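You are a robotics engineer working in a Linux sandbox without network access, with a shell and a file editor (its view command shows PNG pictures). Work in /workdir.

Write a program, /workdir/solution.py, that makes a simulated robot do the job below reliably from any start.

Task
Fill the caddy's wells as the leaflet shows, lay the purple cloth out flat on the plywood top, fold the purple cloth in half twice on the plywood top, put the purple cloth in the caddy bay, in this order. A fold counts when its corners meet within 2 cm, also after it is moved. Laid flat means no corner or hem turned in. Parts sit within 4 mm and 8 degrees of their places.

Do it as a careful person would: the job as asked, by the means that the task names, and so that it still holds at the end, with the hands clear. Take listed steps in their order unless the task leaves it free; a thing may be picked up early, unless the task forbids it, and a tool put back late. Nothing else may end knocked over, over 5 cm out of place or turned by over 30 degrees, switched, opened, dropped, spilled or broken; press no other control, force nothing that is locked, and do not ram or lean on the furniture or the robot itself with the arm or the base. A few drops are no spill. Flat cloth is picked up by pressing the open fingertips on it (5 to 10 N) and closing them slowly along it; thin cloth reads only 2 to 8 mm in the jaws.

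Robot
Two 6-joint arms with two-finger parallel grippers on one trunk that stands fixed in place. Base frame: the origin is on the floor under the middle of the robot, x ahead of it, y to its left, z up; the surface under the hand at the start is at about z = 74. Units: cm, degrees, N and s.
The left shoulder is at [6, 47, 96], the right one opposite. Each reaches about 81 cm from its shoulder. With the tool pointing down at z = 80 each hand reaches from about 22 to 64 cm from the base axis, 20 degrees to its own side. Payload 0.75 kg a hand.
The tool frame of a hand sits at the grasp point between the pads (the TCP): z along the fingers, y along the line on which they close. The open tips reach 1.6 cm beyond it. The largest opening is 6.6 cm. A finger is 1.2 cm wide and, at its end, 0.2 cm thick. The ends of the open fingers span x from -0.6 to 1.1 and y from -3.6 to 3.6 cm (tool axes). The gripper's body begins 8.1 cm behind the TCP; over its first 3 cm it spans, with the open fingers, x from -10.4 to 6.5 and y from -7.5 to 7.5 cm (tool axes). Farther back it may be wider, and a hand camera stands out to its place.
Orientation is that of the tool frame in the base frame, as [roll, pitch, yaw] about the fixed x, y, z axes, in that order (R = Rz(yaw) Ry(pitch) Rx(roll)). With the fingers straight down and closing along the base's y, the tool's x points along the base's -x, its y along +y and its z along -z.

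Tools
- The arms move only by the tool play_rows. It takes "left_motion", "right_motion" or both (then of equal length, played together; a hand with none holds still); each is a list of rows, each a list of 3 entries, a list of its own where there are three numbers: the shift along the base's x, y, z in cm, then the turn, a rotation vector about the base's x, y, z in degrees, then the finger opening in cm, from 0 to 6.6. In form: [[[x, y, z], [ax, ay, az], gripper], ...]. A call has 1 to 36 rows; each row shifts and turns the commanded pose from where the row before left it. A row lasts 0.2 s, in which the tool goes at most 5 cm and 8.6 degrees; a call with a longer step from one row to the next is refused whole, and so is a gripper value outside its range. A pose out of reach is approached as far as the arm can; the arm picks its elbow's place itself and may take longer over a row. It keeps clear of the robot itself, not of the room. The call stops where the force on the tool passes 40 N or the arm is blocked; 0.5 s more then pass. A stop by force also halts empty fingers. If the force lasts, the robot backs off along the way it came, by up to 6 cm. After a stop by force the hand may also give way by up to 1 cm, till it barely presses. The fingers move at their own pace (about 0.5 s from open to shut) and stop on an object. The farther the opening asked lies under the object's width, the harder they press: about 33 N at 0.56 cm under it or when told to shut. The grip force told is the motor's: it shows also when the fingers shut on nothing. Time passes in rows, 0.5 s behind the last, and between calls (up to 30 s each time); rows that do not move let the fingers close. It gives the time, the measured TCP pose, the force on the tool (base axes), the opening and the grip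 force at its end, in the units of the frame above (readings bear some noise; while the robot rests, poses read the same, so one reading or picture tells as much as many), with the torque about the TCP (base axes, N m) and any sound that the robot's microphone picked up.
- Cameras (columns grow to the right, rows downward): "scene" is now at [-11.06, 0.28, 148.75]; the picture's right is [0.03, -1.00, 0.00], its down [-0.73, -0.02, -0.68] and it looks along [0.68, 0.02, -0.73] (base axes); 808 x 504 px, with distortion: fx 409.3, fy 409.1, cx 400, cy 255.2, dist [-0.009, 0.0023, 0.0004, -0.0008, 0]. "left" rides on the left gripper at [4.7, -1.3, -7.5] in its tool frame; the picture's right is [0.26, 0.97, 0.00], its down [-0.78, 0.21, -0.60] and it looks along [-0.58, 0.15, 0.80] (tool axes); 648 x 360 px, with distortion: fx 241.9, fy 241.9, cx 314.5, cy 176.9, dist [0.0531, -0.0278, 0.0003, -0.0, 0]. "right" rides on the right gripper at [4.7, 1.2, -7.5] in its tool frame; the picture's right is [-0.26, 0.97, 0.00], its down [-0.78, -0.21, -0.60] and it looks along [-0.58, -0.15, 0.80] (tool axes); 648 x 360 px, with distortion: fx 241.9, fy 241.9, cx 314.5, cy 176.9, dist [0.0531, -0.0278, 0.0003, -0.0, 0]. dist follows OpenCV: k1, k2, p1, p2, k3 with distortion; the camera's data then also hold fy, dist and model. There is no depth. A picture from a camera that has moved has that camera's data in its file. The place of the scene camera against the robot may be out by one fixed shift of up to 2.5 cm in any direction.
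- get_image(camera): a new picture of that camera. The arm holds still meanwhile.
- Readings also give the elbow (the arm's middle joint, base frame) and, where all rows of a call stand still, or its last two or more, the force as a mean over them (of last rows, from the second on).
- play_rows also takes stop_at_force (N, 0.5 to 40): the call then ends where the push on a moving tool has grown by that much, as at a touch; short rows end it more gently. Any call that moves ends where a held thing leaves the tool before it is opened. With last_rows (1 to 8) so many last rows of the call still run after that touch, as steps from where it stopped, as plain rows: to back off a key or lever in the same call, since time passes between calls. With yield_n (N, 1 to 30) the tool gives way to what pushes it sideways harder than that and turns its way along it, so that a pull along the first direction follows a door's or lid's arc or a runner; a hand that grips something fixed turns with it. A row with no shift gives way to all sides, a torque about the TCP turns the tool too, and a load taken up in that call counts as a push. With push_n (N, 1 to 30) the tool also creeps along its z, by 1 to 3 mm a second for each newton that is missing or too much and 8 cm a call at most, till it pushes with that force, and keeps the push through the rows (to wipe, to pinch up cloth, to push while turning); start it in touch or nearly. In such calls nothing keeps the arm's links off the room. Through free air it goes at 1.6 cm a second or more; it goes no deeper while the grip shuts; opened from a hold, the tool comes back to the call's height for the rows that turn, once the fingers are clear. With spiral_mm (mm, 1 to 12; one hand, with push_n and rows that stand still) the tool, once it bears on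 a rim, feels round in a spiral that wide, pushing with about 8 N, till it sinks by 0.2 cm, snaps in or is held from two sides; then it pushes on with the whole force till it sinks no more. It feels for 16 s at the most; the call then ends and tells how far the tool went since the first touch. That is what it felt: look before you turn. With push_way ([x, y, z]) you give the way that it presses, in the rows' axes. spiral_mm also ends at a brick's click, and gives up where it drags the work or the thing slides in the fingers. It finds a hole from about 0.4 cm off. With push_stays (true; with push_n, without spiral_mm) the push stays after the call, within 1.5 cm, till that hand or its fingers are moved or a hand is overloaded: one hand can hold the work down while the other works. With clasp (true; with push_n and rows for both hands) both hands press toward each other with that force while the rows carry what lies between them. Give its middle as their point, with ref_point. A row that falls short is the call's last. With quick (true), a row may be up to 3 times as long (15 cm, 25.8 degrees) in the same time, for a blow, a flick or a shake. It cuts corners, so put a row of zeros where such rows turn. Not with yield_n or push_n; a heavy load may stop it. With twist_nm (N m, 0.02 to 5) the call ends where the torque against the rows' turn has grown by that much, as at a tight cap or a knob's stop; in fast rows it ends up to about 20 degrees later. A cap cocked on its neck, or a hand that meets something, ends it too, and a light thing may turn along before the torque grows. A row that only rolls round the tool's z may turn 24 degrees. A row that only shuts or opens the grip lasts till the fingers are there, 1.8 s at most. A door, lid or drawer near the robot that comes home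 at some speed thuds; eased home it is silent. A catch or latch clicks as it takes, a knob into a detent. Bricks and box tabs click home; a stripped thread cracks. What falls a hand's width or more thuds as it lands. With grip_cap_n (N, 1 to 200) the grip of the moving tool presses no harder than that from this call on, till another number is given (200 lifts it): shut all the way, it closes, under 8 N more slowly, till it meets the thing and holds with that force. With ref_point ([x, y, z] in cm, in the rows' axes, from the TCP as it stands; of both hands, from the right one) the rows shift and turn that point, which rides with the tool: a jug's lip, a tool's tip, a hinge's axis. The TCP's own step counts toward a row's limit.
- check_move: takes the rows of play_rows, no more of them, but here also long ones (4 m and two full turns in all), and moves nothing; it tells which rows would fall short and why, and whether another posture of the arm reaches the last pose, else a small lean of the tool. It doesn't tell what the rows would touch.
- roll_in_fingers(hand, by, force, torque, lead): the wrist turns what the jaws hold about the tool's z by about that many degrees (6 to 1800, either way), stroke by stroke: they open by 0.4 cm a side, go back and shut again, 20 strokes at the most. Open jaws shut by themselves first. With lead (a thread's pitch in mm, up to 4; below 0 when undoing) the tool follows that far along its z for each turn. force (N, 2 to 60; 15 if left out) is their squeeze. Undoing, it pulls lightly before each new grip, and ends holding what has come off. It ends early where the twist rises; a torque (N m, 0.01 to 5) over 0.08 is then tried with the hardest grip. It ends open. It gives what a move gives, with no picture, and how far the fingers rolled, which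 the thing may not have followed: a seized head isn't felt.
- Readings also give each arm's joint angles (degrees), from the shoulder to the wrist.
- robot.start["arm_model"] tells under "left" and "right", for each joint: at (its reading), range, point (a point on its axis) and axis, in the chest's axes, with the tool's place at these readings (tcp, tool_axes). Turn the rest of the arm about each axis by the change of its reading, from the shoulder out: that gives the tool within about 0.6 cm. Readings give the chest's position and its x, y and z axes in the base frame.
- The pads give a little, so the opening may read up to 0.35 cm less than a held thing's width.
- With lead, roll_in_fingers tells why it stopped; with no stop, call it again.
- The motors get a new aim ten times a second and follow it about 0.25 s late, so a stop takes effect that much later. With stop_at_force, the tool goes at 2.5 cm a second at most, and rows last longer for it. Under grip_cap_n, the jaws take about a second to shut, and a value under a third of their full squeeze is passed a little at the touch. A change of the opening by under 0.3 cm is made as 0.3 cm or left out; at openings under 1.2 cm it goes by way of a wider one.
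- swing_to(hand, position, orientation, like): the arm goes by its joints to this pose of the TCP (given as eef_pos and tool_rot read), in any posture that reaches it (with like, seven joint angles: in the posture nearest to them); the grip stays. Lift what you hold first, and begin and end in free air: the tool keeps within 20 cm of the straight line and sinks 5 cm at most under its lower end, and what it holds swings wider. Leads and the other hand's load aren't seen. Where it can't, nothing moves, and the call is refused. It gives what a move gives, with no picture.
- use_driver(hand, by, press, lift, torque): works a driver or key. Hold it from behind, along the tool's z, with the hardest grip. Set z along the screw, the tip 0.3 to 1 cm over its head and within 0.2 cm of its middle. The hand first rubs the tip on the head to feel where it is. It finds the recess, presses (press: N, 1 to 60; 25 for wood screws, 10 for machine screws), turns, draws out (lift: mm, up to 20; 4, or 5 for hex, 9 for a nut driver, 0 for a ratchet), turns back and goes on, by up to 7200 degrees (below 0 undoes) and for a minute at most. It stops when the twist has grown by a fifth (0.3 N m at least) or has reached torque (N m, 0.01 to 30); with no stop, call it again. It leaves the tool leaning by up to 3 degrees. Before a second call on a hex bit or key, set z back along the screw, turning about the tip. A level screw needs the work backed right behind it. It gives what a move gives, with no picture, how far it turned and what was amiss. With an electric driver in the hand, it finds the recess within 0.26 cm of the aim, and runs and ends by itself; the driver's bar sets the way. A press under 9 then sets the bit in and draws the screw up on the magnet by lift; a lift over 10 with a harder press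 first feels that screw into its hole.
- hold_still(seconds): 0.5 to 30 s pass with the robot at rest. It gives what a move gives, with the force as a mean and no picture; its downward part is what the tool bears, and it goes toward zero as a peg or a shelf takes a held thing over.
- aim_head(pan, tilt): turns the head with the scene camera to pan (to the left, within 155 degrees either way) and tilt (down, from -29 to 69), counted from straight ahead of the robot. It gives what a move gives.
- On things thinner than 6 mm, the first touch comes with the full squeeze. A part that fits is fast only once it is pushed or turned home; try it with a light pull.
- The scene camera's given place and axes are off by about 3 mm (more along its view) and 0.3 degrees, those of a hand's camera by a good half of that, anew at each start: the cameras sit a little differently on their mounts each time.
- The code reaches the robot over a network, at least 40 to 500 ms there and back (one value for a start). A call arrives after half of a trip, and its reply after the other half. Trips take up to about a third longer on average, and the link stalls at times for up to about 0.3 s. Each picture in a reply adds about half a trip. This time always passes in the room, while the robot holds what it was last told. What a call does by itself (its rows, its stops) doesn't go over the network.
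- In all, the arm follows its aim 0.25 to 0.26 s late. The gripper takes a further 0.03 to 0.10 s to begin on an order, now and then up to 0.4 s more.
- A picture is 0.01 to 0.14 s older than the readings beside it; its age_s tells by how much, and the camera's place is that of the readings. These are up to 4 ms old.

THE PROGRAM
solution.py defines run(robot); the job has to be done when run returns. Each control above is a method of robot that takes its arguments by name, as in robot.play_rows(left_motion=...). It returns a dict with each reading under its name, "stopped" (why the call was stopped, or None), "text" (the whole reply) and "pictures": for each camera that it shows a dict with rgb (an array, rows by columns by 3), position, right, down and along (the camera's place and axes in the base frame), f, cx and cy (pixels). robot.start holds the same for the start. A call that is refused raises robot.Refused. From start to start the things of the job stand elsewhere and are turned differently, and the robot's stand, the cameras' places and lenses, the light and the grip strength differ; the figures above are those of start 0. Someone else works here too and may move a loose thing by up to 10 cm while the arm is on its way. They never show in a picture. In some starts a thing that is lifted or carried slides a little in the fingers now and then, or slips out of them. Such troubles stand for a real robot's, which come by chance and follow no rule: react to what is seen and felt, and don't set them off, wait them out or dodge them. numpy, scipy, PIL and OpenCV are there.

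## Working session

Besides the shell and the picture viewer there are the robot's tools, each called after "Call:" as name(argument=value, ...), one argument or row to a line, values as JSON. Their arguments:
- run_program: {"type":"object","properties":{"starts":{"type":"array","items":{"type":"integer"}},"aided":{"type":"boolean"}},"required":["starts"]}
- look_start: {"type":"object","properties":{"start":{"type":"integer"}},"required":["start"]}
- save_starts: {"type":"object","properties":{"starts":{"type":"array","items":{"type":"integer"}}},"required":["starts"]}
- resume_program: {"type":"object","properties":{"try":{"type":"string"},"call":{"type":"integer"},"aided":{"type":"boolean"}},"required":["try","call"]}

Start 0 reads:
t: 0.0
left_eef_pos: [34.8, 5.25, 100.91]
left_tool_rot: [179.2, -0.6, 179.7]
left_contact_force: [0.7, 0.4, 0.4]
left_ft_torque: [0.0, 0.01, 0.03]
left_opening: 6.59
left_gripper_force: 0.0
left_joint angles: [55.4, 32.8, 0.0, 51.8, 0.1, 96.6, 55.1]
left_elbow: [18.1, 29.5, 118.0]
right_eef_pos: [42.4, -28.3, 101.73]
right_tool_rot: [-179.5, -0.8, -179.9]
right_contact_force: [-0.7, -0.3, 0.4]
right_ft_torque: [-0.05, 0.04, -0.01]
right_opening: 6.59
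right_gripper_force: 0.1
right_joint angles: [27.2, 10.6, 0.0, 84.6, 0.0, 85.8, 27.0]
right_elbow: [16.09, -41.8, 124.41]
chest position: [-0.0, 0.01, 96.01]
chest axes: [[1.0, -0.0002, 0.0], [0.0002, 1.0, 0.0], [0.0, 0.0, 1.0]]
head pan, tilt: [1.7, 47.2]
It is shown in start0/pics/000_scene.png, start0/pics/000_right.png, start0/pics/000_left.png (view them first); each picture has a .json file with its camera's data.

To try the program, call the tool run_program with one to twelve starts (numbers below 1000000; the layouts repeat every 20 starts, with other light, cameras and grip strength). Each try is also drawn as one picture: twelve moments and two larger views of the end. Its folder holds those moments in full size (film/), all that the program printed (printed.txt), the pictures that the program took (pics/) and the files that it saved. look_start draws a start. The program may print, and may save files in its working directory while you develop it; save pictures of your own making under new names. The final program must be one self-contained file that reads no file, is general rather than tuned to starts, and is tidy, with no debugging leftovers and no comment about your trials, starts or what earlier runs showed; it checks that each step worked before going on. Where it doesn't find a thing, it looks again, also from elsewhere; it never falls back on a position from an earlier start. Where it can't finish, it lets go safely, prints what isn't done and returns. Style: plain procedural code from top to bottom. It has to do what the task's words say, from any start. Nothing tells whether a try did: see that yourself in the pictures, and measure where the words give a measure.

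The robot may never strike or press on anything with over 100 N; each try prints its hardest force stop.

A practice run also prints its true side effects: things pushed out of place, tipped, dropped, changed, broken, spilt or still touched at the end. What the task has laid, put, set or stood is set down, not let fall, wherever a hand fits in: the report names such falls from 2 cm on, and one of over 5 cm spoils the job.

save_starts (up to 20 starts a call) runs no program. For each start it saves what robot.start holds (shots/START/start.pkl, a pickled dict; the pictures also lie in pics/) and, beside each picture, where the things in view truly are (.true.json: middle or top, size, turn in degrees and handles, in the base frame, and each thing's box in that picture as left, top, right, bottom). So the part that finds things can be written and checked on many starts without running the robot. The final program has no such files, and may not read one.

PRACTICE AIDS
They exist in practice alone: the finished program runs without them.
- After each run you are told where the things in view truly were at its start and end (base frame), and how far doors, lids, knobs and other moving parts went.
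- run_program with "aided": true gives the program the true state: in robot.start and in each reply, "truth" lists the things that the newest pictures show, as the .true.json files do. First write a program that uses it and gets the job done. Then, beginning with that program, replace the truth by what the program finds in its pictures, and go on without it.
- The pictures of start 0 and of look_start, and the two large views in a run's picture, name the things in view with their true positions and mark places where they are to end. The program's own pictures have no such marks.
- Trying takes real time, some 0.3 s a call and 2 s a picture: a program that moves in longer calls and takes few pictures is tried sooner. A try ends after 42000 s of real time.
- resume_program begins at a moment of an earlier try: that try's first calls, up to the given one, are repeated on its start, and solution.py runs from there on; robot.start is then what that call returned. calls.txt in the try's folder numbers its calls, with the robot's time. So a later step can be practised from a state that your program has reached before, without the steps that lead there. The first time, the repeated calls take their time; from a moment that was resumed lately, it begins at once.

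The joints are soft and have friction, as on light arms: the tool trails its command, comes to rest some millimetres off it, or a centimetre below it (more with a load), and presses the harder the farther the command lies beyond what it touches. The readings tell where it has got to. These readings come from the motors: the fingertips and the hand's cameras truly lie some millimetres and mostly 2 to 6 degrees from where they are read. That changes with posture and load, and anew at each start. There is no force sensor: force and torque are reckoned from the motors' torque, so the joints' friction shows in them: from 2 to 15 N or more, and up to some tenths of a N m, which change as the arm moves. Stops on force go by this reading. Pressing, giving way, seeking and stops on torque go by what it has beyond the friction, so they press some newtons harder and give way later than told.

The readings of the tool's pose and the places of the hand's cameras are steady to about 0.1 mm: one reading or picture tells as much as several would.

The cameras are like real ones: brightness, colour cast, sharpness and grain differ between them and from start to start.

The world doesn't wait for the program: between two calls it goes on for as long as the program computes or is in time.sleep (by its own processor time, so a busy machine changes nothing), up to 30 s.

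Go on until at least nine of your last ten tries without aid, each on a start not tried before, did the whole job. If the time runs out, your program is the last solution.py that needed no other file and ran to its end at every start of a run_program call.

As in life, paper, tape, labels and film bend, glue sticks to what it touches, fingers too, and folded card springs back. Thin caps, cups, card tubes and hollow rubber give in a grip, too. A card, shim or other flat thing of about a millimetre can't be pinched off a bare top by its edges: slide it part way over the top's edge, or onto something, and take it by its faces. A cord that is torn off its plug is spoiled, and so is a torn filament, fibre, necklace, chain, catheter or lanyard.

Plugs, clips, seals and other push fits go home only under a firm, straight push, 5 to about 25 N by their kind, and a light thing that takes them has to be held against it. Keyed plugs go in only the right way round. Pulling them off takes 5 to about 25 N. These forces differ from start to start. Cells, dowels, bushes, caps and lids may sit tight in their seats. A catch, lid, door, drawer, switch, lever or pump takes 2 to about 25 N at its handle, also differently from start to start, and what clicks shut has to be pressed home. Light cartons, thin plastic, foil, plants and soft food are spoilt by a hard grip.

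```bash
cd /workdir; ls -laR . | head -50; nproc; free -g; python3 -c "import cv2, scipy, numpy; print(cv2.__version__, scipy.__version__, numpy.__version__)"; python3 --version
```

```text
.:
total 16
drwxr-xr-x  4 agent agent 4096 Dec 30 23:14 .
drwxr-xr-x 22 root  root  4096 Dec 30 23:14 ..
drwxr-xr-x  2 agent agent 4096 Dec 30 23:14 pics
drwxr-xr-x  3 agent agent 4096 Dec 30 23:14 start0

./pics:
total 8
drwxr-xr-x 2 agent agent 4096 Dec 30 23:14 .
drwxr-xr-x 4 agent agent 4096 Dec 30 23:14 ..

./start0:
total 12
drwxr-xr-x 3 agent agent 4096 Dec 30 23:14 .
drwxr-xr-x 4 agent agent 4096 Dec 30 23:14 ..
drwxr-xr-x 2 agent agent 4096 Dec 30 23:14 pics

./start0/pics:
total 1168
drwxr-xr-x 2 agent agent   4096 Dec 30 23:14 .
drwxr-xr-x 3 agent agent   4096 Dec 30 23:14 ..
-rw-r--r-- 1 agent agent    270 Jan  1  1970 000_left.json
-rw-r--r-- 1 agent agent 332242 Jan  1  1970 000_left.png
-rw-r--r-- 1 agent agent    275 Jan  1  1970 000_right.json
-rw-r--r-- 1 agent agent 319198 Jan  1  1970 000_right.png
-rw-r--r-- 1 agent agent    274 Jan  1  1970 000_scene.json
-rw-r--r-- 1 agent agent 518756 Jan  1  1970 000_scene.png
2
               total        used        free      shared  buff/cache   available
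Mem:               3           0           3           0           0           3
Swap:              0           0           0
4.12.0 1.16.1 2.3.5
Python 3.13.15
```

View /workdir/start0/pics/000_scene.png

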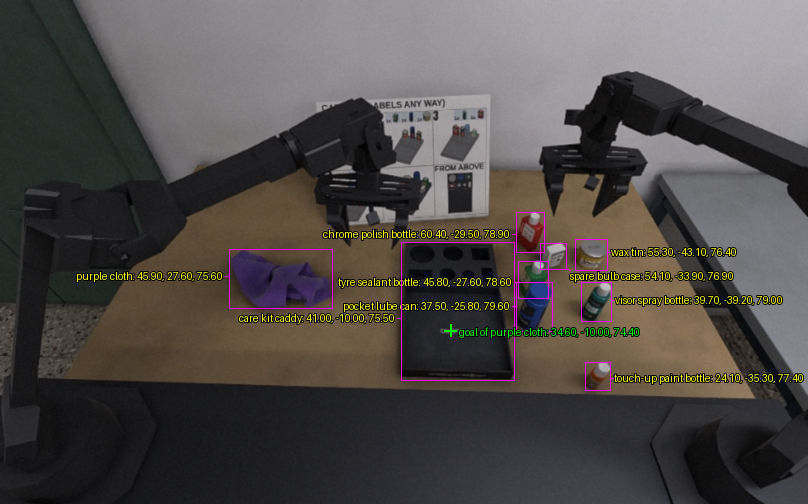

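View /workdir/start0/pics/000_right.png

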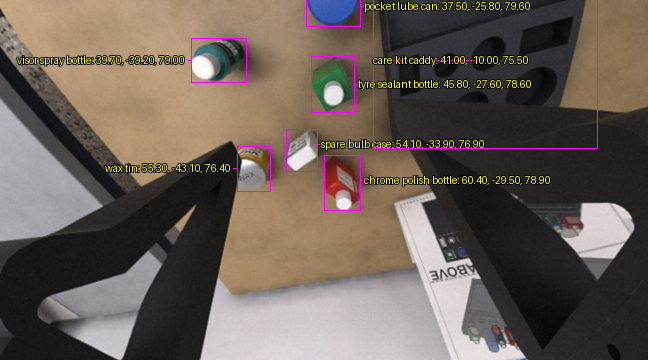

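View /workdir/start0/pics/000_left.png

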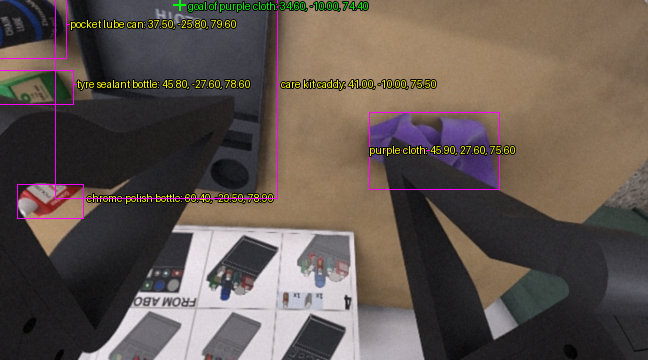

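Call:
save_starts(
  starts=[0,1,2,3,4,5,6,7,8,9,10,11,12,13,14,15,16,17,18,19],
)

```text
shots/0: start.pkl, pics/000_scene.true.json, pics/000_right.true.json, pics/000_left.true.json
shots/1: start.pkl, pics/000_scene.true.json, pics/000_right.true.json, pics/000_left.true.json
shots/2: start.pkl, pics/000_scene.true.json, pics/000_right.true.json, pics/000_left.true.json
shots/3: start.pkl, pics/000_scene.true.json, pics/000_right.true.json, pics/000_left.true.json
shots/4: start.pkl, pics/000_scene.true.json, pics/000_right.true.json, pics/000_left.true.json
shots/5: start.pkl, pics/000_scene.true.json, pics/000_right.true.json, pics/000_left.true.json
shots/6: start.pkl, pics/000_scene.true.json, pics/000_right.true.json, pics/000_left.true.json
shots/7: start.pkl, pics/000_scene.true.json, pics/000_right.true.json, pics/000_left.true.json
shots/8: start.pkl, pics/000_scene.true.json, pics/000_right.true.json, pics/000_left.true.json
shots/9: start.pkl, pics/000_scene.true.json, pics/000_right.true.json, pics/000_left.true.json
shots/10: start.pkl, pics/000_scene.true.json, pics/000_right.true.json, pics/000_left.true.json
shots/11: start.pkl, pics/000_scene.true.json, pics/000_right.true.json, pics/000_left.true.json
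shots/12: start.pkl, pics/000_scene.true.json, pics/000_right.true.json, pics/000_left.true.json
shots/13: start.pkl, pics/000_scene.true.json, pics/000_right.true.json, pics/000_left.true.json
shots/14: start.pkl, pics/000_scene.true.json, pics/000_right.true.json, pics/000_left.true.json
shots/15: start.pkl, pics/000_scene.true.json, pics/000_right.true.json, pics/000_left.true.json
shots/16: start.pkl, pics/000_scene.true.json, pics/000_right.true.json, pics/000_left.true.json
shots/17: start.pkl, pics/000_scene.true.json, pics/000_right.true.json, pics/000_left.true.json
shots/18: start.pkl, pics/000_scene.true.json, pics/000_right.true.json, pics/000_left.true.json
shots/19: start.pkl, pics/000_scene.true.json, pics/000_right.true.json, pics/000_left.true.json
```

```bash
cd /workdir; cat start0/pics/*.json; ls -R shots | head -40; pip list 2>/dev/null
```

```text
{"position": [30.18, 3.91, 108.58], "right": [-0.2518, 0.9676, 0.018], "down": [0.7835, 0.1929, 0.5908], "along": [0.5682, 0.1628, -0.8067], "f": 241.9, "cx": 314.5, "cy": 176.9, "fy": 241.9, "dist": [0.0531, -0.0278, 0.0003, -0.0, 0], "model": "radial", "age_s": 0.031}{"position": [37.81, -27.14, 109.22], "right": [0.2525, 0.9676, -0.0104], "down": [0.7845, -0.1984, 0.5875], "along": [0.5663, -0.1564, -0.8091], "f": 241.9, "cx": 314.5, "cy": 176.9, "fy": 241.9, "dist": [0.0531, -0.0278, 0.0003, -0.0, 0], "model": "radial", "age_s": 0.034}{"position": [-11.06, 0.28, 148.75], "right": [0.0288, -0.9996, 0.0], "down": [-0.7339, -0.0211, -0.6789], "along": [0.6786, 0.0196, -0.7342], "f": 409.3, "cx": 400.0, "cy": 255.2, "fy": 409.1, "dist": [-0.009, 0.0023, 0.0004, -0.0008, 0], "model": "radial", "age_s": 0.024}shots:
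0
1
10
11
12
13
14
15
16
17
18
19
2
3
4
5
6
7
8
9

shots/0:
pics
start.pkl

shots/0/pics:
000_left.json
000_left.png
000_left.true.json
000_right.json
000_right.png
000_right.true.json
000_scene.json
000_scene.png
000_scene.true.json

shots/1:
pics
start.pkl
```

```bash
cd /workdir; python3 -c "
import pickle,pprint
d=pickle.load(open('shots/0/start.pkl','rb'))
for k,v in d.items():
    if k=='pictures':
        for c,p in v.items(): print(c,{a:(b if a!='rgb' else b.shape) for a,b in p.items()})
    else: print(repr(k), v)
"; cat shots/0/pics/000_scene.true.json; python3 -m pip list 2>/dev/null; which gcc g++ cc
```

```text
'stopped' None
'text' t: 0.0
left_eef_pos: [34.8, 5.25, 100.91]
left_tool_rot: [179.2, -0.6, 179.7]
left_contact_force: [0.7, 0.4, 0.4]
left_ft_torque: [0.0, 0.01, 0.03]
left_opening: 6.59
left_gripper_force: 0.0
left_joint angles: [55.4, 32.8, 0.0, 51.8, 0.1, 96.6, 55.1]
left_elbow: [18.1, 29.5, 118.0]
right_eef_pos: [42.4, -28.3, 101.73]
right_tool_rot: [-179.5, -0.8, -179.9]
right_contact_force: [-0.7, -0.3, 0.4]
right_ft_torque: [-0.05, 0.04, -0.01]
right_opening: 6.59
right_gripper_force: 0.1
right_joint angles: [27.2, 10.6, 0.0, 84.6, 0.0, 85.8, 27.0]
right_elbow: [16.09, -41.8, 124.41]
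chest position: [-0.0, 0.01, 96.01]
chest axes: [[1.0, -0.0002, 0.0], [0.0002, 1.0, 0.0], [0.0, 0.0, 1.0]]
head pan, tilt: [1.7, 47.2]
't' 0.0
'left_eef_pos' [34.8, 5.25, 100.91]
'left_tool_rot' [179.2, -0.6, 179.7]
'left_contact_force' [0.7, 0.4, 0.4]
'left_ft_torque' [0.0, 0.01, 0.03]
'left_opening' 6.59
'left_gripper_force' 0.0
'left_joint angles' [55.4, 32.8, 0.0, 51.8, 0.1, 96.6, 55.1]
'left_elbow' [18.1, 29.5, 118.0]
'right_eef_pos' [42.4, -28.3, 101.73]
'right_tool_rot' [-179.5, -0.8, -179.9]
'right_contact_force' [-0.7, -0.3, 0.4]
'right_ft_torque' [-0.05, 0.04, -0.01]
'right_opening' 6.59
'right_gripper_force' 0.1
'right_joint angles' [27.2, 10.6, 0.0, 84.6, 0.0, 85.8, 27.0]
'right_elbow' [16.09, -41.8, 124.41]
'chest position' [-0.0, 0.01, 96.01]
'chest axes' [[1.0, -0.0002, 0.0], [0.0002, 1.0, 0.0], [0.0, 0.0, 1.0]]
'head pan, tilt' [1.7, 47.2]
scene {'position': array([-11.06,   0.28, 148.75]), 'right': array([ 0.0288, -0.9996,  0.    ]), 'down': array([-0.7339, -0.0211, -0.6789]), 'along': array([ 0.6786,  0.0196, -0.7342]), 'f': 409.3, 'cx': 400.0, 'cy': 255.2, 'fy': 409.1, 'dist': array([-0.009 ,  0.0023,  0.0004, -0.0008,  0.    ]), 'model': 'radial', 'age_s': 0.024, 'rgb': (504, 808, 3)}
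right {'position': array([ 37.81, -27.14, 109.22]), 'right': array([ 0.2525,  0.9676, -0.0104]), 'down': array([ 0.7845, -0.1984,  0.5875]), 'along': array([ 0.5663, -0.1564, -0.8091]), 'f': 241.9, 'cx': 314.5, 'cy': 176.9, 'fy': 241.9, 'dist': array([ 0.0531, -0.0278,  0.0003, -0.    ,  0.    ]), 'model': 'radial', 'age_s': 0.034, 'rgb': (360, 648, 3)}
left {'position': array([ 30.18,   3.91, 108.58]), 'right': array([-0.2518,  0.9676,  0.018 ]), 'down': array([0.7835, 0.1929, 0.5908]), 'along': array([ 0.5682,  0.1628, -0.8067]), 'f': 241.9, 'cx': 314.5, 'cy': 176.9, 'fy': 241.9, 'dist': array([ 0.0531, -0.0278,  0.0003, -0.    ,  0.    ]), 'model': 'radial', 'age_s': 0.031, 'rgb': (360, 648, 3)}
'arm_model' {'left': {'at': [55.39, 32.75, 0.0, 51.76, 0.1, 96.57, 55.06], 'range': [[-175.0, 175.0], [-104.0, 70.0], [0.0, 0.0], [2.0, 178.0], [-175.0, 175.0], [-105.0, 126.0], [-175.0, 175.0]], 'point': [[6.0, 47.0, -4.8], [6.0, 47.0, 0.0], [6.0, 47.0, 0.0], [18.06, 29.52, 22.01], [29.37, 13.14, 23.92], [35.03, 4.95, 24.88], [34.9, 5.1, 14.41]], 'axis': [[0.0, 0.0, -1.0], [0.823, 0.5681, 0.0], [0.0, 0.0, 0.0], [0.823, 0.5681, 0.0], [-0.5654, 0.8192, -0.0957], [0.8231, 0.5679, -0.0017], [0.0121, -0.0145, 0.9998]], 'slides': [False, False, False, False, False, False, False], 'tcp': [34.79, 5.24, 4.91], 'tool_axes': [[-0.9999, 0.005, 0.0113], [0.0052, 0.9999, 0.0145], [-0.0113, 0.0145, -0.9998]]}, 'right': {'at': [27.22, 10.59, 0.0, 84.55, -0.03, 85.79, 27.02], 'range': [[-175.0, 175.0], [-104.0, 70.0], [0.0, 0.0], [2.0, 178.0], [-175.0, 175.0], [-105.0, 126.0], [-175.0, 175.0]], 'point': [[6.0, -47.0, -4.81], [6.0, -47.0, 0.0], [6.0, -47.0, 0.0], [16.11, -41.8, 28.39], [33.82, -32.69, 26.6], [42.68, -28.13, 25.7], [42.53, -28.22, 15.23]], 'axis': [[0.0, 0.0, 1.0], [-0.4574, 0.8893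, 0.0], [0.0, 0.0, 0.0], [-0.4574, 0.8893, 0.0], [0.8857, 0.4555, -0.0897], [-0.4574, 0.8892, -0.0005], [-0.0143, -0.0079, -0.9999]], 'slides': [False, False, False, False, False, False, False], 'tcp': [42.4, -28.29, 5.73], 'tool_axes': [[-0.9999, -0.0026, 0.0135], [-0.0027, 1.0, -0.0079], [-0.0135, -0.0079, -0.9999]]}}
{"time_s": 0.0, "things": [{"name": "wax tin", "centre": [55.3, -43.1, 76.4], "size": [5.7, 5.7, 4.8], "yaw": 98.0, "tilt": 0, "foot_top_z": [74.0, 78.8], "box": [575, 239, 607, 270]}, {"name": "pocket lube can", "centre": [37.5, -25.8, 79.6], "size": [4.5, 4.5, 11.2], "yaw": -174.0, "tilt": 0, "foot_top_z": [74.0, 85.2], "box": [516, 282, 552, 331]}, {"name": "tyre sealant bottle", "centre": [45.8, -27.6, 78.6], "size": [3.8, 3.8, 9.2], "yaw": 15.0, "tilt": 0, "foot_top_z": [74.0, 83.2], "box": [518, 261, 548, 298]}, {"name": "chrome polish bottle", "centre": [60.4, -29.5, 78.9], "size": [5.0, 2.6, 9.8], "yaw": -147.0, "tilt": 0, "foot_top_z": [74.0, 83.8], "box": [516, 212, 544, 252]}, {"name": "visor spray bottle", "centre": [39.7, -39.2, 79.0], "size": [3.4, 3.4, 10.0], "yaw": 44.0, "tilt": 0, "foot_top_z": [74.0, 84.0], "box": [581, 282, 611, 321]}, {"name": "touch-up paint bottle", "centre": [24.1, -35.3, 77.4], "size": [2.5, 2.5, 6.8], "yaw": 37.0, "tilt": 0, "foot_top_z": [74.0, 80.8], "box": [585, 362, 610, 390]}, {"name": "spare bulb case", "centre": [54.1, -33.9, 76.9], "size": [2.2, 4.2, 5.8], "yaw": -157.0, "tilt": 0, "foot_top_z": [74.0, 79.8], "box": [540, 243, 566, 269]}, {"name": "purple cloth", "centre": [45.9, 27.6, 75.6], "corners": [[56.3, 39.9, 74.6], [51.6, 41.4, 76.5], [39.8, 20.9, 74.1], [46.9, 17.5, 75.3]], "top_z": 78.7, "own_corners": [[41.9, 27.5, 74.1], [43.1, 16.3, 74.1], [39.7, 25.5, 74.1], [56.3, 39.9, 74.6]], "lies_open":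 0.29, "box": [229, 249, 332, 308]}, {"name": "plywood top", "top": [56.0, 0.0, 74.0], "size": [128.0, 70.0], "yaw": -90.0}, {"name": "caddy bay", "top": [34.6, -10.0, 74.4], "size": [19.6, 19.2], "yaw": -90.0}, {"name": "care kit caddy", "centre": [41.0, -10.0, 75.5], "size": [20.8, 33.2, 3.0], "yaw": -90.0, "tilt": 0, "foot_top_z": [74.0, 77.0], "box": [401, 242, 514, 380]}]}which: no gcc in (/usr/local/sbin:/usr/local/bin:/usr/sbin:/usr/bin:/sbin:/bin)
which: no g++ in (/usr/local/sbin:/usr/local/bin:/usr/sbin:/usr/bin:/sbin:/bin)
which: no cc in (/usr/local/sbin:/usr/local/bin:/usr/sbin:/usr/bin:/sbin:/bin)
```

```bash
cd /workdir; mkdir -p tmp; python3 -c "
import cv2,numpy as np
for j in range(5):
    ims=[cv2.imread(f'shots/{i}/pics/000_scene.png') for i in range(4*j,4*j+4)]
    print([i.shape for i in ims])
    cv2.imwrite(f'tmp/m{j}.png',np.vstack([np.hstack(ims[:2]),np.hstack(ims[2:])]))
"
```

```text
[(504, 808, 3), (504, 808, 3), (504, 808, 3), (504, 808, 3)]
[(504, 808, 3), (504, 808, 3), (504, 808, 3), (504, 808, 3)]
[(504, 808, 3), (504, 808, 3), (504, 808, 3), (504, 808, 3)]
[(504, 808, 3), (504, 808, 3), (504, 808, 3), (504, 808, 3)]
[(504, 808, 3), (504, 808, 3), (504, 808, 3), (504, 808, 3)]
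```

View /workdir/tmp/m0.png

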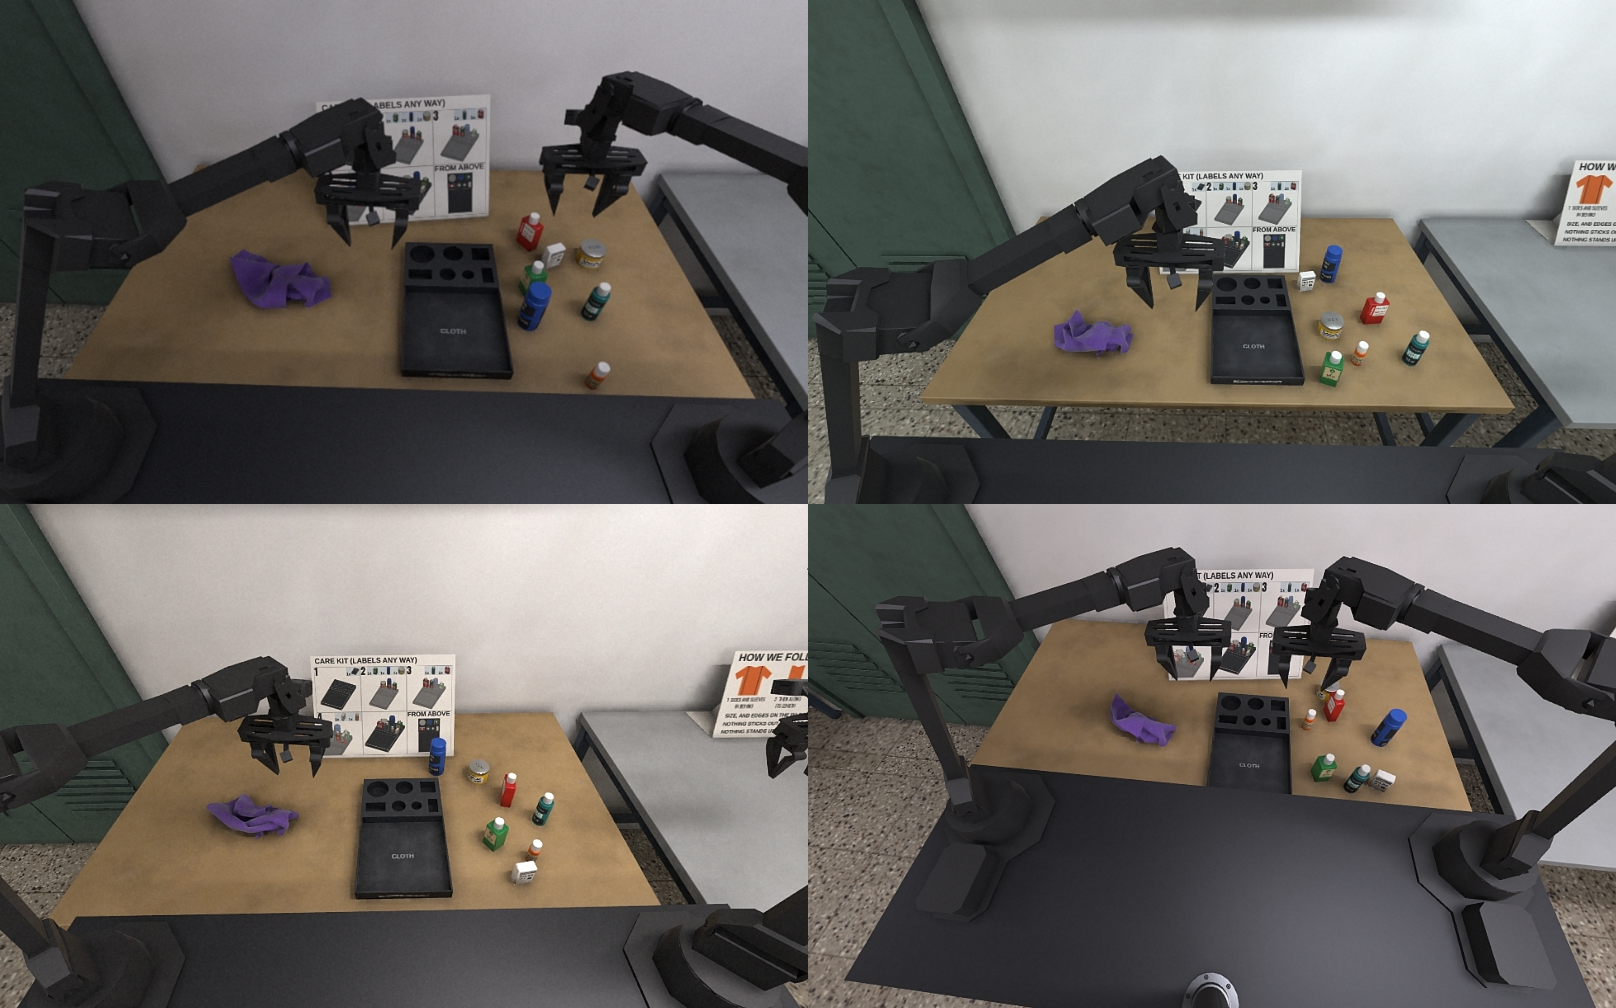

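View /workdir/tmp/m1.png

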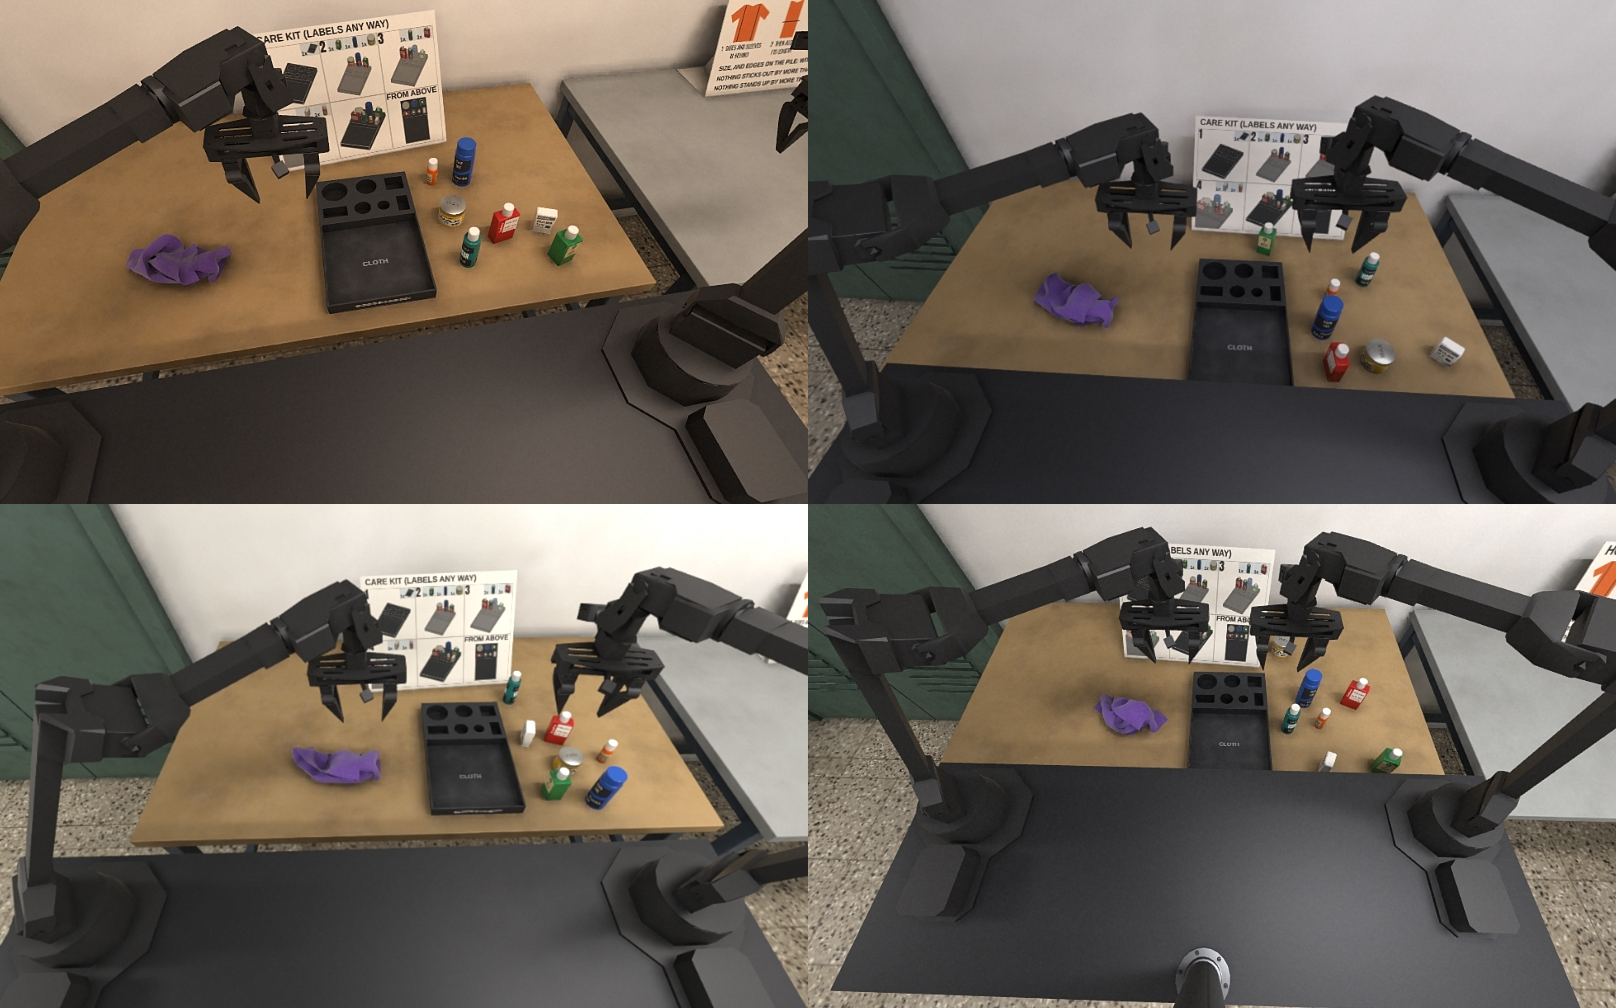

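```bash
cd /workdir; python3 -c "
import json,pickle
for i in range(20):
    d=json.load(open(f'shots/{i}/pics/000_scene.true.json'))
    s=pickle.load(open(f'shots/{i}/start.pkl','rb'))
    print('---',i,s['left_eef_pos'],s['right_eef_pos'],s['head pan, tilt'],s['pictures']['scene']['position'],s['pictures']['scene']['f'])
    for t in d['things']:
        if 'cloth' in t['name']: print('  ',t['name'],t['centre'],t['lies_open'],t['top_z'])
        else: print('  ',t['name'],t.get('centre',t.get('top')),t['size'],t['yaw'])
" | head -130
```

```text
--- 0 [34.8, 5.25, 100.91] [42.4, -28.3, 101.73] [1.7, 47.2] [-11.06   0.28 148.75] 409.3
   wax tin [55.3, -43.1, 76.4] [5.7, 5.7, 4.8] 98.0
   pocket lube can [37.5, -25.8, 79.6] [4.5, 4.5, 11.2] -174.0
   tyre sealant bottle [45.8, -27.6, 78.6] [3.8, 3.8, 9.2] 15.0
   chrome polish bottle [60.4, -29.5, 78.9] [5.0, 2.6, 9.8] -147.0
   visor spray bottle [39.7, -39.2, 79.0] [3.4, 3.4, 10.0] 44.0
   touch-up paint bottle [24.1, -35.3, 77.4] [2.5, 2.5, 6.8] 37.0
   spare bulb case [54.1, -33.9, 76.9] [2.2, 4.2, 5.8] -157.0
   purple cloth [45.9, 27.6, 75.6] 0.29 78.7
   plywood top [56.0, 0.0, 74.0] [128.0, 70.0] -90.0
   caddy bay [34.6, -10.0, 74.4] [19.6, 19.2] -90.0
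   care kit caddy [41.0, -10.0, 75.5] [20.8, 33.2, 3.0] -90.0
--- 1 [28.34, 5.44, 108.32] [29.23, -74.83, 103.71] [1.3, 40.0] [-10.28   0.24 150.02] 363.6
   wax tin [49.6, -29.5, 76.4] [5.7, 5.7, 4.8] -86.0
   pocket lube can [69.6, -33.7, 79.6] [4.5, 4.5, 11.2] -148.0
   tyre sealant bottle [36.4, -26.4, 78.6] [3.8, 3.8, 9.2] -109.0
   chrome polish bottle [53.6, -41.4, 78.9] [5.0, 2.6, 9.8] -84.0
   visor spray bottle [41.5, -46.8, 79.0] [3.4, 3.4, 10.0] -127.0
   touch-up paint bottle [40.9, -34.1, 77.4] [2.5, 2.5, 6.8] -115.0
   spare bulb case [65.3, -26.2, 76.9] [2.2, 4.2, 5.8] -170.0
   purple cloth [45.6, 29.3, 76.3] 0.21 80.2
   plywood top [66.0, 0.0, 74.0] [128.0, 70.0] -90.0
   caddy bay [44.6, -10.0, 74.4] [19.6, 19.2] -90.0
--- 2 [36.52, 20.26, 102.33] [33.6, -70.52, 103.15] [-0.9, 43.4] [-10.63  -0.15 149.42] 352.9
   wax tin [60.1, -22.1, 76.4] [5.7, 5.7, 4.8] 41.0
   pocket lube can [63.3, -10.5, 79.6] [4.5, 4.5, 11.2] -146.0
   tyre sealant bottle [37.9, -22.1, 78.6] [3.8, 3.8, 9.2] 34.0
   chrome polish bottle [51.4, -28.2, 78.9] [5.0, 2.6, 9.8] 168.0
   visor spray bottle [44.4, -35.3, 79.0] [3.4, 3.4, 10.0] 24.0
   touch-up paint bottle [33.4, -30.0, 77.4] [2.5, 2.5, 6.8] -111.0
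   spare bulb case [28.4, -26.4, 76.9] [2.2, 4.2, 5.8] 8.0
   purple cloth [45.5, 37.0, 76.0] 0.23 79.8
   plywood top [56.0, 10.0, 74.0] [128.0, 70.0] -90.0
   caddy bay [34.6, 0.0, 74.4] [19.6, 19.2] -90.0
   care kit caddy [41.0, 0.0, 75.5] [20.8, 33.2, 3.0] -90.0
--- 3 [33.84, 9.9, 101.89] [32.72, -13.11, 102.52] [6.4, 58.0] [-12.53   0.92 147.07] 315.1
   wax tin [57.4, -27.3, 76.4] [5.7, 5.7, 4.8] 2.0
   pocket lube can [41.8, -40.7, 79.6] [4.5, 4.5, 11.2] 141.0
   tyre sealant bottle [28.7, -23.2, 78.6] [3.8, 3.8, 9.2] -77.0
   chrome polish bottle [49.5, -27.8, 78.9] [5.0, 2.6, 9.8] -168.0
   visor spray bottle [26.0, -30.8, 79.0] [3.4, 3.4, 10.0] -125.0
   touch-up paint bottle [44.4, -20.7, 77.4] [2.5, 2.5, 6.8] -94.0
   spare bulb case [27.0, -37.5, 76.9] [2.2, 4.2, 5.8] 156.0
   purple cloth [39.1, 26.7, 76.2] 0.2 80.2
   plywood top [51.0, 5.0, 74.0] [128.0, 70.0] -90.0
   caddy bay [29.6, -5.0, 74.4] [19.6, 19.2] -90.0
   care kit caddy [36.0, -5.0, 75.5] [20.8, 33.2, 3.0] -90.0
   leaflet [70.7, 2.0, 87.3] [42.0, 19.3, 26.5] -83.0
--- 4 [34.36, 7.91, 102.64] [30.53, -73.73, 102.88] [-10.4, 53.4] [-11.98  -1.59 147.77] 429.4
   wax tin [48.7, -23.3, 76.4] [5.7, 5.7, 4.8] -123.0
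   pocket lube can [60.2, -28.7, 79.6] [4.5, 4.5, 11.2] -139.0
   tyre sealant bottle [34.4, -42.9, 78.6] [3.8, 3.8, 9.2] -73.0
   chrome polish bottle [41.8, -32.4, 78.9] [5.0, 2.6, 9.8] 102.0
   visor spray bottle [36.8, -23.8, 79.0] [3.4, 3.4, 10.0] 19.0
   touch-up paint bottle [60.8, -21.6, 77.4] [2.5, 2.5, 6.8] 4.0
   spare bulb case [42.4, -41.9, 76.9] [2.2, 4.2, 5.8] 158.0
   purple cloth [45.1, 33.6, 75.9] 0.22 78.8
   plywood top [61.0, 5.0, 74.0] [128.0, 70.0] -90.0
   caddy bay [39.6, -5.0, 74.4] [19.6, 19.2] -90.0
   care kit caddy [46.0, -5.0, 75.5] [20.8, 33.2, 3.0] -90.0
--- 5 [33.29, 11.79, 102.63] [31.18, -16.64, 105.91] [3.2, 47.6] [-11.12   0.54 148.69] 377.5
   wax tin [28.1, -33.2, 76.4] [5.7, 5.7, 4.8] -1.0
   pocket lube can [34.9, -23.2, 79.6] [4.5, 4.5, 11.2] -101.0
   tyre sealant bottle [59.2, -11.7, 78.6] [3.8, 3.8, 9.2] -112.0
   chrome polish bottle [25.5, -23.9, 78.9] [5.0, 2.6, 9.8] 4.0
   visor spray bottle [49.7, -35.4, 79.0] [3.4, 3.4, 10.0] -97.0
   touch-up paint bottle [43.9, -26.3, 77.4] [2.5, 2.5, 6.8] -35.0
   spare bulb case [29.7, -47.8, 76.9] [2.2, 4.2, 5.8] -41.0
   purple cloth [37.9, 32.3, 75.9] 0.21 78.9
   plywood top [51.0, 5.0, 74.0] [128.0, 70.0] -90.0
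   caddy bay [29.6, -5.0, 74.4] [19.6, 19.2] -90.0
   care kit caddy [36.0, -5.0, 75.5] [20.8, 33.2, 3.0] -90.0
--- 6 [35.0, 3.93, 101.19] [32.65, -32.98, 104.27] [-2.2, 51.8] [-11.62  -0.35 148.02] 367.9
   wax tin [41.9, -43.8, 76.4] [5.7, 5.7, 4.8] 94.0
   pocket lube can [32.0, -47.8, 79.6] [4.5, 4.5, 11.2] 12.0
   tyre sealant bottle [34.4, -38.2, 78.6] [3.8, 3.8, 9.2] -178.0
   chrome polish bottle [50.7, -43.6, 78.9] [5.0, 2.6, 9.8] 71.0
   visor spray bottle [65.9, -35.0, 79.0] [3.4, 3.4, 10.0] 144.0
   touch-up paint bottle [44.1, -53.9, 77.4] [2.5, 2.5, 6.8] 45.0
   spare bulb case [50.7, -36.0, 76.9] [2.2, 4.2, 5.8] 78.0
   purple cloth [42.4, 11.0, 76.1] 0.21 79.6
   plywood top [61.0, -10.0, 74.0] [128.0, 70.0] -90.0
   caddy bay [39.6, -20.0, 74.4] [19.6, 19.2] -90.0
   care kit caddy [46.0, -20.0, 75.5] [20.8, 33.2, 3.0] -90.0
--- 7 [34.14, 8.79, 101.31] [32.18, -14.45, 101.72] [1.7, 62.0] [-13.09   0.23 146.53] 314.0
   wax tin [64.3, -21.4, 76.4] [5.7, 5.7, 4.8] -116.0
   pocket lube can [44.5, -26.2, 79.6] [4.5, 4.5, 11.2] 109.0
   tyre sealant bottle [23.4, -43.3, 78.6] [3.8, 3.8, 9.2] 64.0
   chrome polish bottle [44.2, -39.4, 78.9] [5.0, 2.6, 9.8] -116.0
   visor spray bottle [35.0, -20.8, 79.0] [3.4, 3.4, 10.0] -67.0
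   touch-up paint bottle [36.5, -29.7, 77.4] [2.5, 2.5, 6.8] 4.0
   spare bulb case [23.0, -28.9, 76.9] [2.2, 4.2, 5.8] -113.0
   purple cloth [36.8, 22.0, 76.5] 0.2 80.9
   plywood top [51.0, 5.0, 74.0] [128.0, 70.0] -90.0
   caddy bay [29.6, -5.0, 74.4] [19.6, 19.2] -90.0
   care kit caddy [36.0, -5.0, 75.5] [20.8, 33.2, 3.0] -90.0
   leaflet [68.5, 5.8, 87.3] [42.0, 19.3, 26.5] -94.0
--- 8 [33.18, 12.16, 98.84] [31.22, -73.06, 105.73] [-10.3, 54.5] [-12.13  -1.57 147.58] 369.1
   wax tin [39.9, -30.1, 76.4] [5.7, 5.7, 4.8] -152.0
   pocket lube can [73.6, -28.4, 79.6] [4.5, 4.5, 11.2] -55.0
   tyre sealant bottle [58.9, -24.6, 78.6] [3.8, 3.8, 9.2] -64.0
   chrome polish bottle [48.8, -26.7, 78.9] [5.0, 2.6, 9.8] 54.0
   visor spray bottle [40.3, -21.2, 79.0] [3.4, 3.4, 10.0] -109.0
   touch-up paint bottle [72.2, -20.5, 77.4] [2.5, 2.5, 6.8] 179.0
   spare bulb case [48.1, -43.5, 76.9] [2.2, 4.2, 5.8] 43.0
   purple cloth [52.5, 27.5, 76.3] 0.21 81.5
   plywood top [61.0, 5.0, 74.0] [128.0, 70.0] -90.0
   caddy bay [39.6, -5.0, 74.4] [19.6, 19.2] -90.0
   care kit caddy [46.0, -5.0, 75.5] [20.8, 33.2, 3.0] -90.0
--- 9 [32.34, 14.17, 101.61] [30.96, -73.31, 102.7] [-13.9, 56.1] [-12.46  -2.05 147.35] 365.5
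   wax tin [53.9, -26.1, 76.4] [5.7, 5.7, 4.8] -19.0
   pocket lube can [64.7, -21.3, 79.6] [4.5, 4.5, 11.2] 82.0
   tyre sealant bottle [43.3, -37.3, 78.6] [3.8, 3.8, 9.2] -103.0
   chrome polish bottle [33.3, -38.2, 78.9] [5.0, 2.6, 9.8] 72.0
   visor spray bottle [58.5, -33.6, 79.0] [3.4, 3.4, 10.0] -166.0
   touch-up paint bottle [44.8, -22.2, 77.4] [2.5, 2.5, 6.8] 95.0
   spare bulb case [33.8, -28.1, 76.9] [2.2, 4.2, 5.8] -171.0
   purple cloth [46.6, 23.2, 75.9] 0.21 79.0
   plywood top [61.0, 5.0, 74.0] [128.0, 70.0] -90.0
   caddy bay [39.6, -5.0, 74.4] [19.6, 19.2] -90.0
   care kit caddy [46.0, -5.0, 75.5] [20.8, 33.2, 3.0] -90.0
--- 10 [34.25, 8.3, 102.19] [35.3, -22.27, 105.06] [-1.9, 41.8] [-10.47  -0.34 149.7 ] 324.8
   wax tin [40.5, -29.7, 76.4] [5.7, 5.7, 4.8] -179.0
   pocket lube can [53.0, -30.2, 79.6] [4.5, 4.5, 11.2] -27.0
   tyre sealant bottle [44.7, -42.1, 78.6] [3.8, 3.8, 9.2] 19.0
   chrome polish bottle [61.8, -24.2, 78.9] [5.0, 2.6, 9.8] -173.0
   visor spray bottle [68.2, -35.7, 79.0] [3.4, 3.4, 10.0] 31.0
   touch-up paint bottle [60.0, -36.5, 77.4] [2.5, 2.5, 6.8] -35.0
   spare bulb case [30.3, -37.4, 76.9] [2.2, 4.2, 5.8] -26.0
   purple cloth [47.3, 30.5, 75.6] 0.29 78.7Exception ignored on flushing sys.stdout:
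BrokenPipeError: [Errno 32] Broken pipe
```

```bash
cd /workdir; python3 -c "
import json,pickle
import numpy as np
allt={}
for i in range(20):
    T={}
    for c in ('left','right','scene'):
        d=json.load(open(f'shots/{i}/pics/000_{c}.true.json'))
        for t in d['things']: T[t['name']]=t
    bay=T['caddy bay']; 
    s=pickle.load(open(f'shots/{i}/start.pkl','rb'))
    print(i,'top',T['plywood top']['top'],T['plywood top']['yaw'],'bay',bay['top'],bay['yaw'],'cloth',T['purple cloth']['centre'],'leaf',(T['leaflet']['centre'],T['leaflet']['yaw']) if 'leaflet' in T else None, len(T), 'L',s['left_eef_pos'],'R',s['right_eef_pos'], s['right_tool_rot'])
    for n,t in T.items():
        if 'size' in t: allt.setdefault(n,[]).append((t.get('centre',t.get('top')),t['size'],bay['top']))
for n,v in allt.items():
    c=np.array([a[0] for a in v]); b=np.array([a[2] for a in v])
    print(n,len(v),c.min(0),c.max(0),(c-b).min(0).round(1),(c-b).max(0).round(1),set(tuple(a[1]) for a in v))
"
python3 -c "
import cv2,numpy as np
im=cv2.imread('shots/2/pics/000_scene.png')
a=cv2.resize(im[140:270,300:470],None,fx=6,fy=6,interpolation=cv2.INTER_CUBIC)
im=cv2.imread('shots/4/pics/000_scene.png')
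b=cv2.resize(im[0:330,260:600],None,fx=3,fy=3,interpolation=cv2.INTER_CUBIC)
cv2.imwrite('tmp/a.png',a);cv2.imwrite('tmp/b.png',b)
"
```

```text
0 top [56.0, 0.0, 74.0] -90.0 bay [34.6, -10.0, 74.4] -90.0 cloth [45.9, 27.6, 75.6] leaf None 11 L [34.8, 5.25, 100.91] R [42.4, -28.3, 101.73] [-179.5, -0.8, -179.9]
1 top [66.0, 0.0, 74.0] -90.0 bay [44.6, -10.0, 74.4] -90.0 cloth [45.6, 29.3, 76.3] leaf None 10 L [28.34, 5.44, 108.32] R [29.23, -74.83, 103.71] [178.7, -1.2, 179.9]
2 top [56.0, 10.0, 74.0] -90.0 bay [34.6, 0.0, 74.4] -90.0 cloth [45.5, 37.0, 76.0] leaf None 11 L [36.52, 20.26, 102.33] R [33.6, -70.52, 103.15] [179.0, -1.2, 179.9]
3 top [51.0, 5.0, 74.0] -90.0 bay [29.6, -5.0, 74.4] -90.0 cloth [39.1, 26.7, 76.2] leaf ([70.7, 2.0, 87.3], -83.0) 12 L [33.84, 9.9, 101.89] R [32.72, -13.11, 102.52] [-179.3, -0.6, -179.8]
4 top [61.0, 5.0, 74.0] -90.0 bay [39.6, -5.0, 74.4] -90.0 cloth [45.1, 33.6, 75.9] leaf None 11 L [34.36, 7.91, 102.64] R [30.53, -73.73, 102.88] [178.8, -1.2, 179.9]
5 top [51.0, 5.0, 74.0] -90.0 bay [29.6, -5.0, 74.4] -90.0 cloth [37.9, 32.3, 75.9] leaf None 11 L [33.29, 11.79, 102.63] R [31.18, -16.64, 105.91] [-179.4, -0.5, -179.8]
6 top [61.0, -10.0, 74.0] -90.0 bay [39.6, -20.0, 74.4] -90.0 cloth [42.4, 11.0, 76.1] leaf None 11 L [35.0, 3.93, 101.19] R [32.65, -32.98, 104.27] [-179.6, -0.7, -179.9]
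7 top [51.0, 5.0, 74.0] -90.0 bay [29.6, -5.0, 74.4] -90.0 cloth [36.8, 22.0, 76.5] leaf ([68.5, 5.8, 87.3], -94.0) 12 L [34.14, 8.79, 101.31] R [32.18, -14.45, 101.72] [-179.3, -0.5, -179.8]
8 top [61.0, 5.0, 74.0] -90.0 bay [39.6, -5.0, 74.4] -90.0 cloth [52.5, 27.5, 76.3] leaf None 11 L [33.18, 12.16, 98.84] R [31.22, -73.06, 105.73] [178.8, -1.2, 179.8]
9 top [61.0, 5.0, 74.0] -90.0 bay [39.6, -5.0, 74.4] -90.0 cloth [46.6, 23.2, 75.9] leaf None 11 L [32.34, 14.17, 101.61] R [30.96, -73.31, 102.7] [178.9, -1.1, 179.8]
10 top [61.0, 0.0, 74.0] -90.0 bay [39.6, -10.0, 74.4] -90.0 cloth [47.3, 30.5, 75.6] leaf None 11 L [34.25, 8.3, 102.19] R [35.3, -22.27, 105.06] [-179.5, -0.7, -179.9]
11 top [61.0, 5.0, 74.0] -90.0 bay [39.6, -5.0, 74.4] -90.0 cloth [46.6, 36.1, 76.4] leaf None 11 L [26.69, 11.03, 107.32] R [30.77, -73.45, 102.34] [178.9, -1.2, 179.8]
12 top [61.0, -5.0, 74.0] -90.0 bay [39.6, -15.0, 74.4] -90.0 cloth [46.9, 21.9, 76.5] leaf None 11 L [28.62, 3.74, 107.88] R [43.42, -35.38, 102.04] [-179.6, -0.7, -179.8]
13 top [61.0, -5.0, 74.0] -90.0 bay [39.6, -15.0, 74.4] -90.0 cloth [53.2, 22.3, 76.1] leaf None 11 L [35.08, 2.46, 99.06] R [35.27, -29.79, 101.04] [-179.6, -0.6, -179.9]
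14 top [61.0, 5.0, 74.0] -90.0 bay [39.6, -5.0, 74.4] -90.0 cloth [48.6, 28.3, 75.6] leaf None 11 L [32.43, 13.92, 100.23] R [30.91, -73.23, 99.67] [178.9, -1.1, 179.8]
15 top [51.0, -5.0, 74.0] -90.0 bay [29.6, -15.0, 74.4] -90.0 cloth [36.0, 13.9, 76.1] leaf ([71.9, -16.2, 87.3], -87.0) 12 L [35.01, 2.72, 95.37] R [40.57, -42.42, 106.47] [-179.8, -0.7, -179.9]
16 top [56.0, 5.0, 74.0] -90.0 bay [34.6, -5.0, 74.4] -90.0 cloth [48.1, 30.4, 75.6] leaf None 11 L [27.78, 8.02, 104.81] R [35.4, -22.12, 106.19] [-179.4, -0.6, -179.9]
17 top [66.0, 0.0, 74.0] -90.0 bay [44.6, -10.0, 74.4] -90.0 cloth [47.9, 20.8, 76.0] leaf None 11 L [34.05, 9.12, 100.0] R [29.03, -74.84, 97.37] [178.9, -1.0, 179.9]
18 top [56.0, 0.0, 74.0] -90.0 bay [34.6, -10.0, 74.4] -90.0 cloth [43.3, 26.2, 76.3] leaf None 11 L [33.9, 9.59, 98.6] R [34.94, -22.86, 107.72] [-179.4, -0.6, -179.9]
19 top [61.0, 5.0, 74.0] -90.0 bay [39.6, -5.0, 74.4] -90.0 cloth [51.8, 28.7, 76.2] leaf None 11 L [33.67, 10.59, 103.45] R [30.96, -73.31, 104.12] [178.9, -1.1, 179.8]
wax tin 20 [ 23.5 -53.4  76.4] [ 64.3 -21.1  76.4] [ -6.7 -38.4   2. ] [ 34.7 -16.1   2. ] {(5.7, 5.7, 4.8)}
pocket lube can 20 [ 28.8 -47.8  79.6] [ 73.6 -10.5  79.6] [ -7.6 -35.7   5.2] [ 34.  -10.5   5.2] {(4.5, 4.5, 11.2)}
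tyre sealant bottle 20 [ 23.4 -50.7  78.6] [ 59.2 -11.7  78.6] [ -8.2 -38.3   4.2] [29.6 -6.7  4.2] {(3.8, 3.8, 9.2)}
chrome polish bottle 20 [ 25.5 -54.3  78.9] [ 76.3 -23.9  78.9] [ -6.3 -39.3   4.5] [ 31.8 -14.2   4.5] {(5.0, 2.6, 9.8)}
visor spray bottle 20 [ 26.  -46.8  79. ] [ 68.2 -20.8  79. ] [ -3.6 -36.8   4.6] [ 28.6 -15.    4.6] {(3.4, 3.4, 10.0)}
touch-up paint bottle 20 [ 24.1 -53.9  77.4] [ 72.2 -18.8  77.4] [-10.5 -35.5   3. ] [ 32.6 -13.7   3. ] {(2.5, 2.5, 6.8)}
spare bulb case 20 [ 23.  -50.6  76.9] [ 65.3 -26.2  76.9] [ -9.3 -42.8   2.5] [ 25.8 -16.    2.5] {(2.2, 4.2, 5.8)}
plywood top 20 [ 51. -10.  74.] [66. 10. 74.] [21.4 10.  -0.4] [21.4 10.  -0.4] {(128.0, 70.0)}
caddy bay 20 [ 29.6 -20.   74.4] [44.6  0.  74.4] [0. 0. 0.] [0. 0. 0.] {(19.6, 19.2)}
care kit caddy 19 [ 36.  -20.   75.5] [51.   0.  75.5] [6.4 0.  1.1] [6.4 0.  1.1] {(20.8, 33.2, 3.0)}
leaflet 3 [ 68.5 -16.2  87.3] [71.9  5.8 87.3] [38.9 -1.2 12.9] [42.3 10.8 12.9] {(42.0, 19.3, 26.5)}
```

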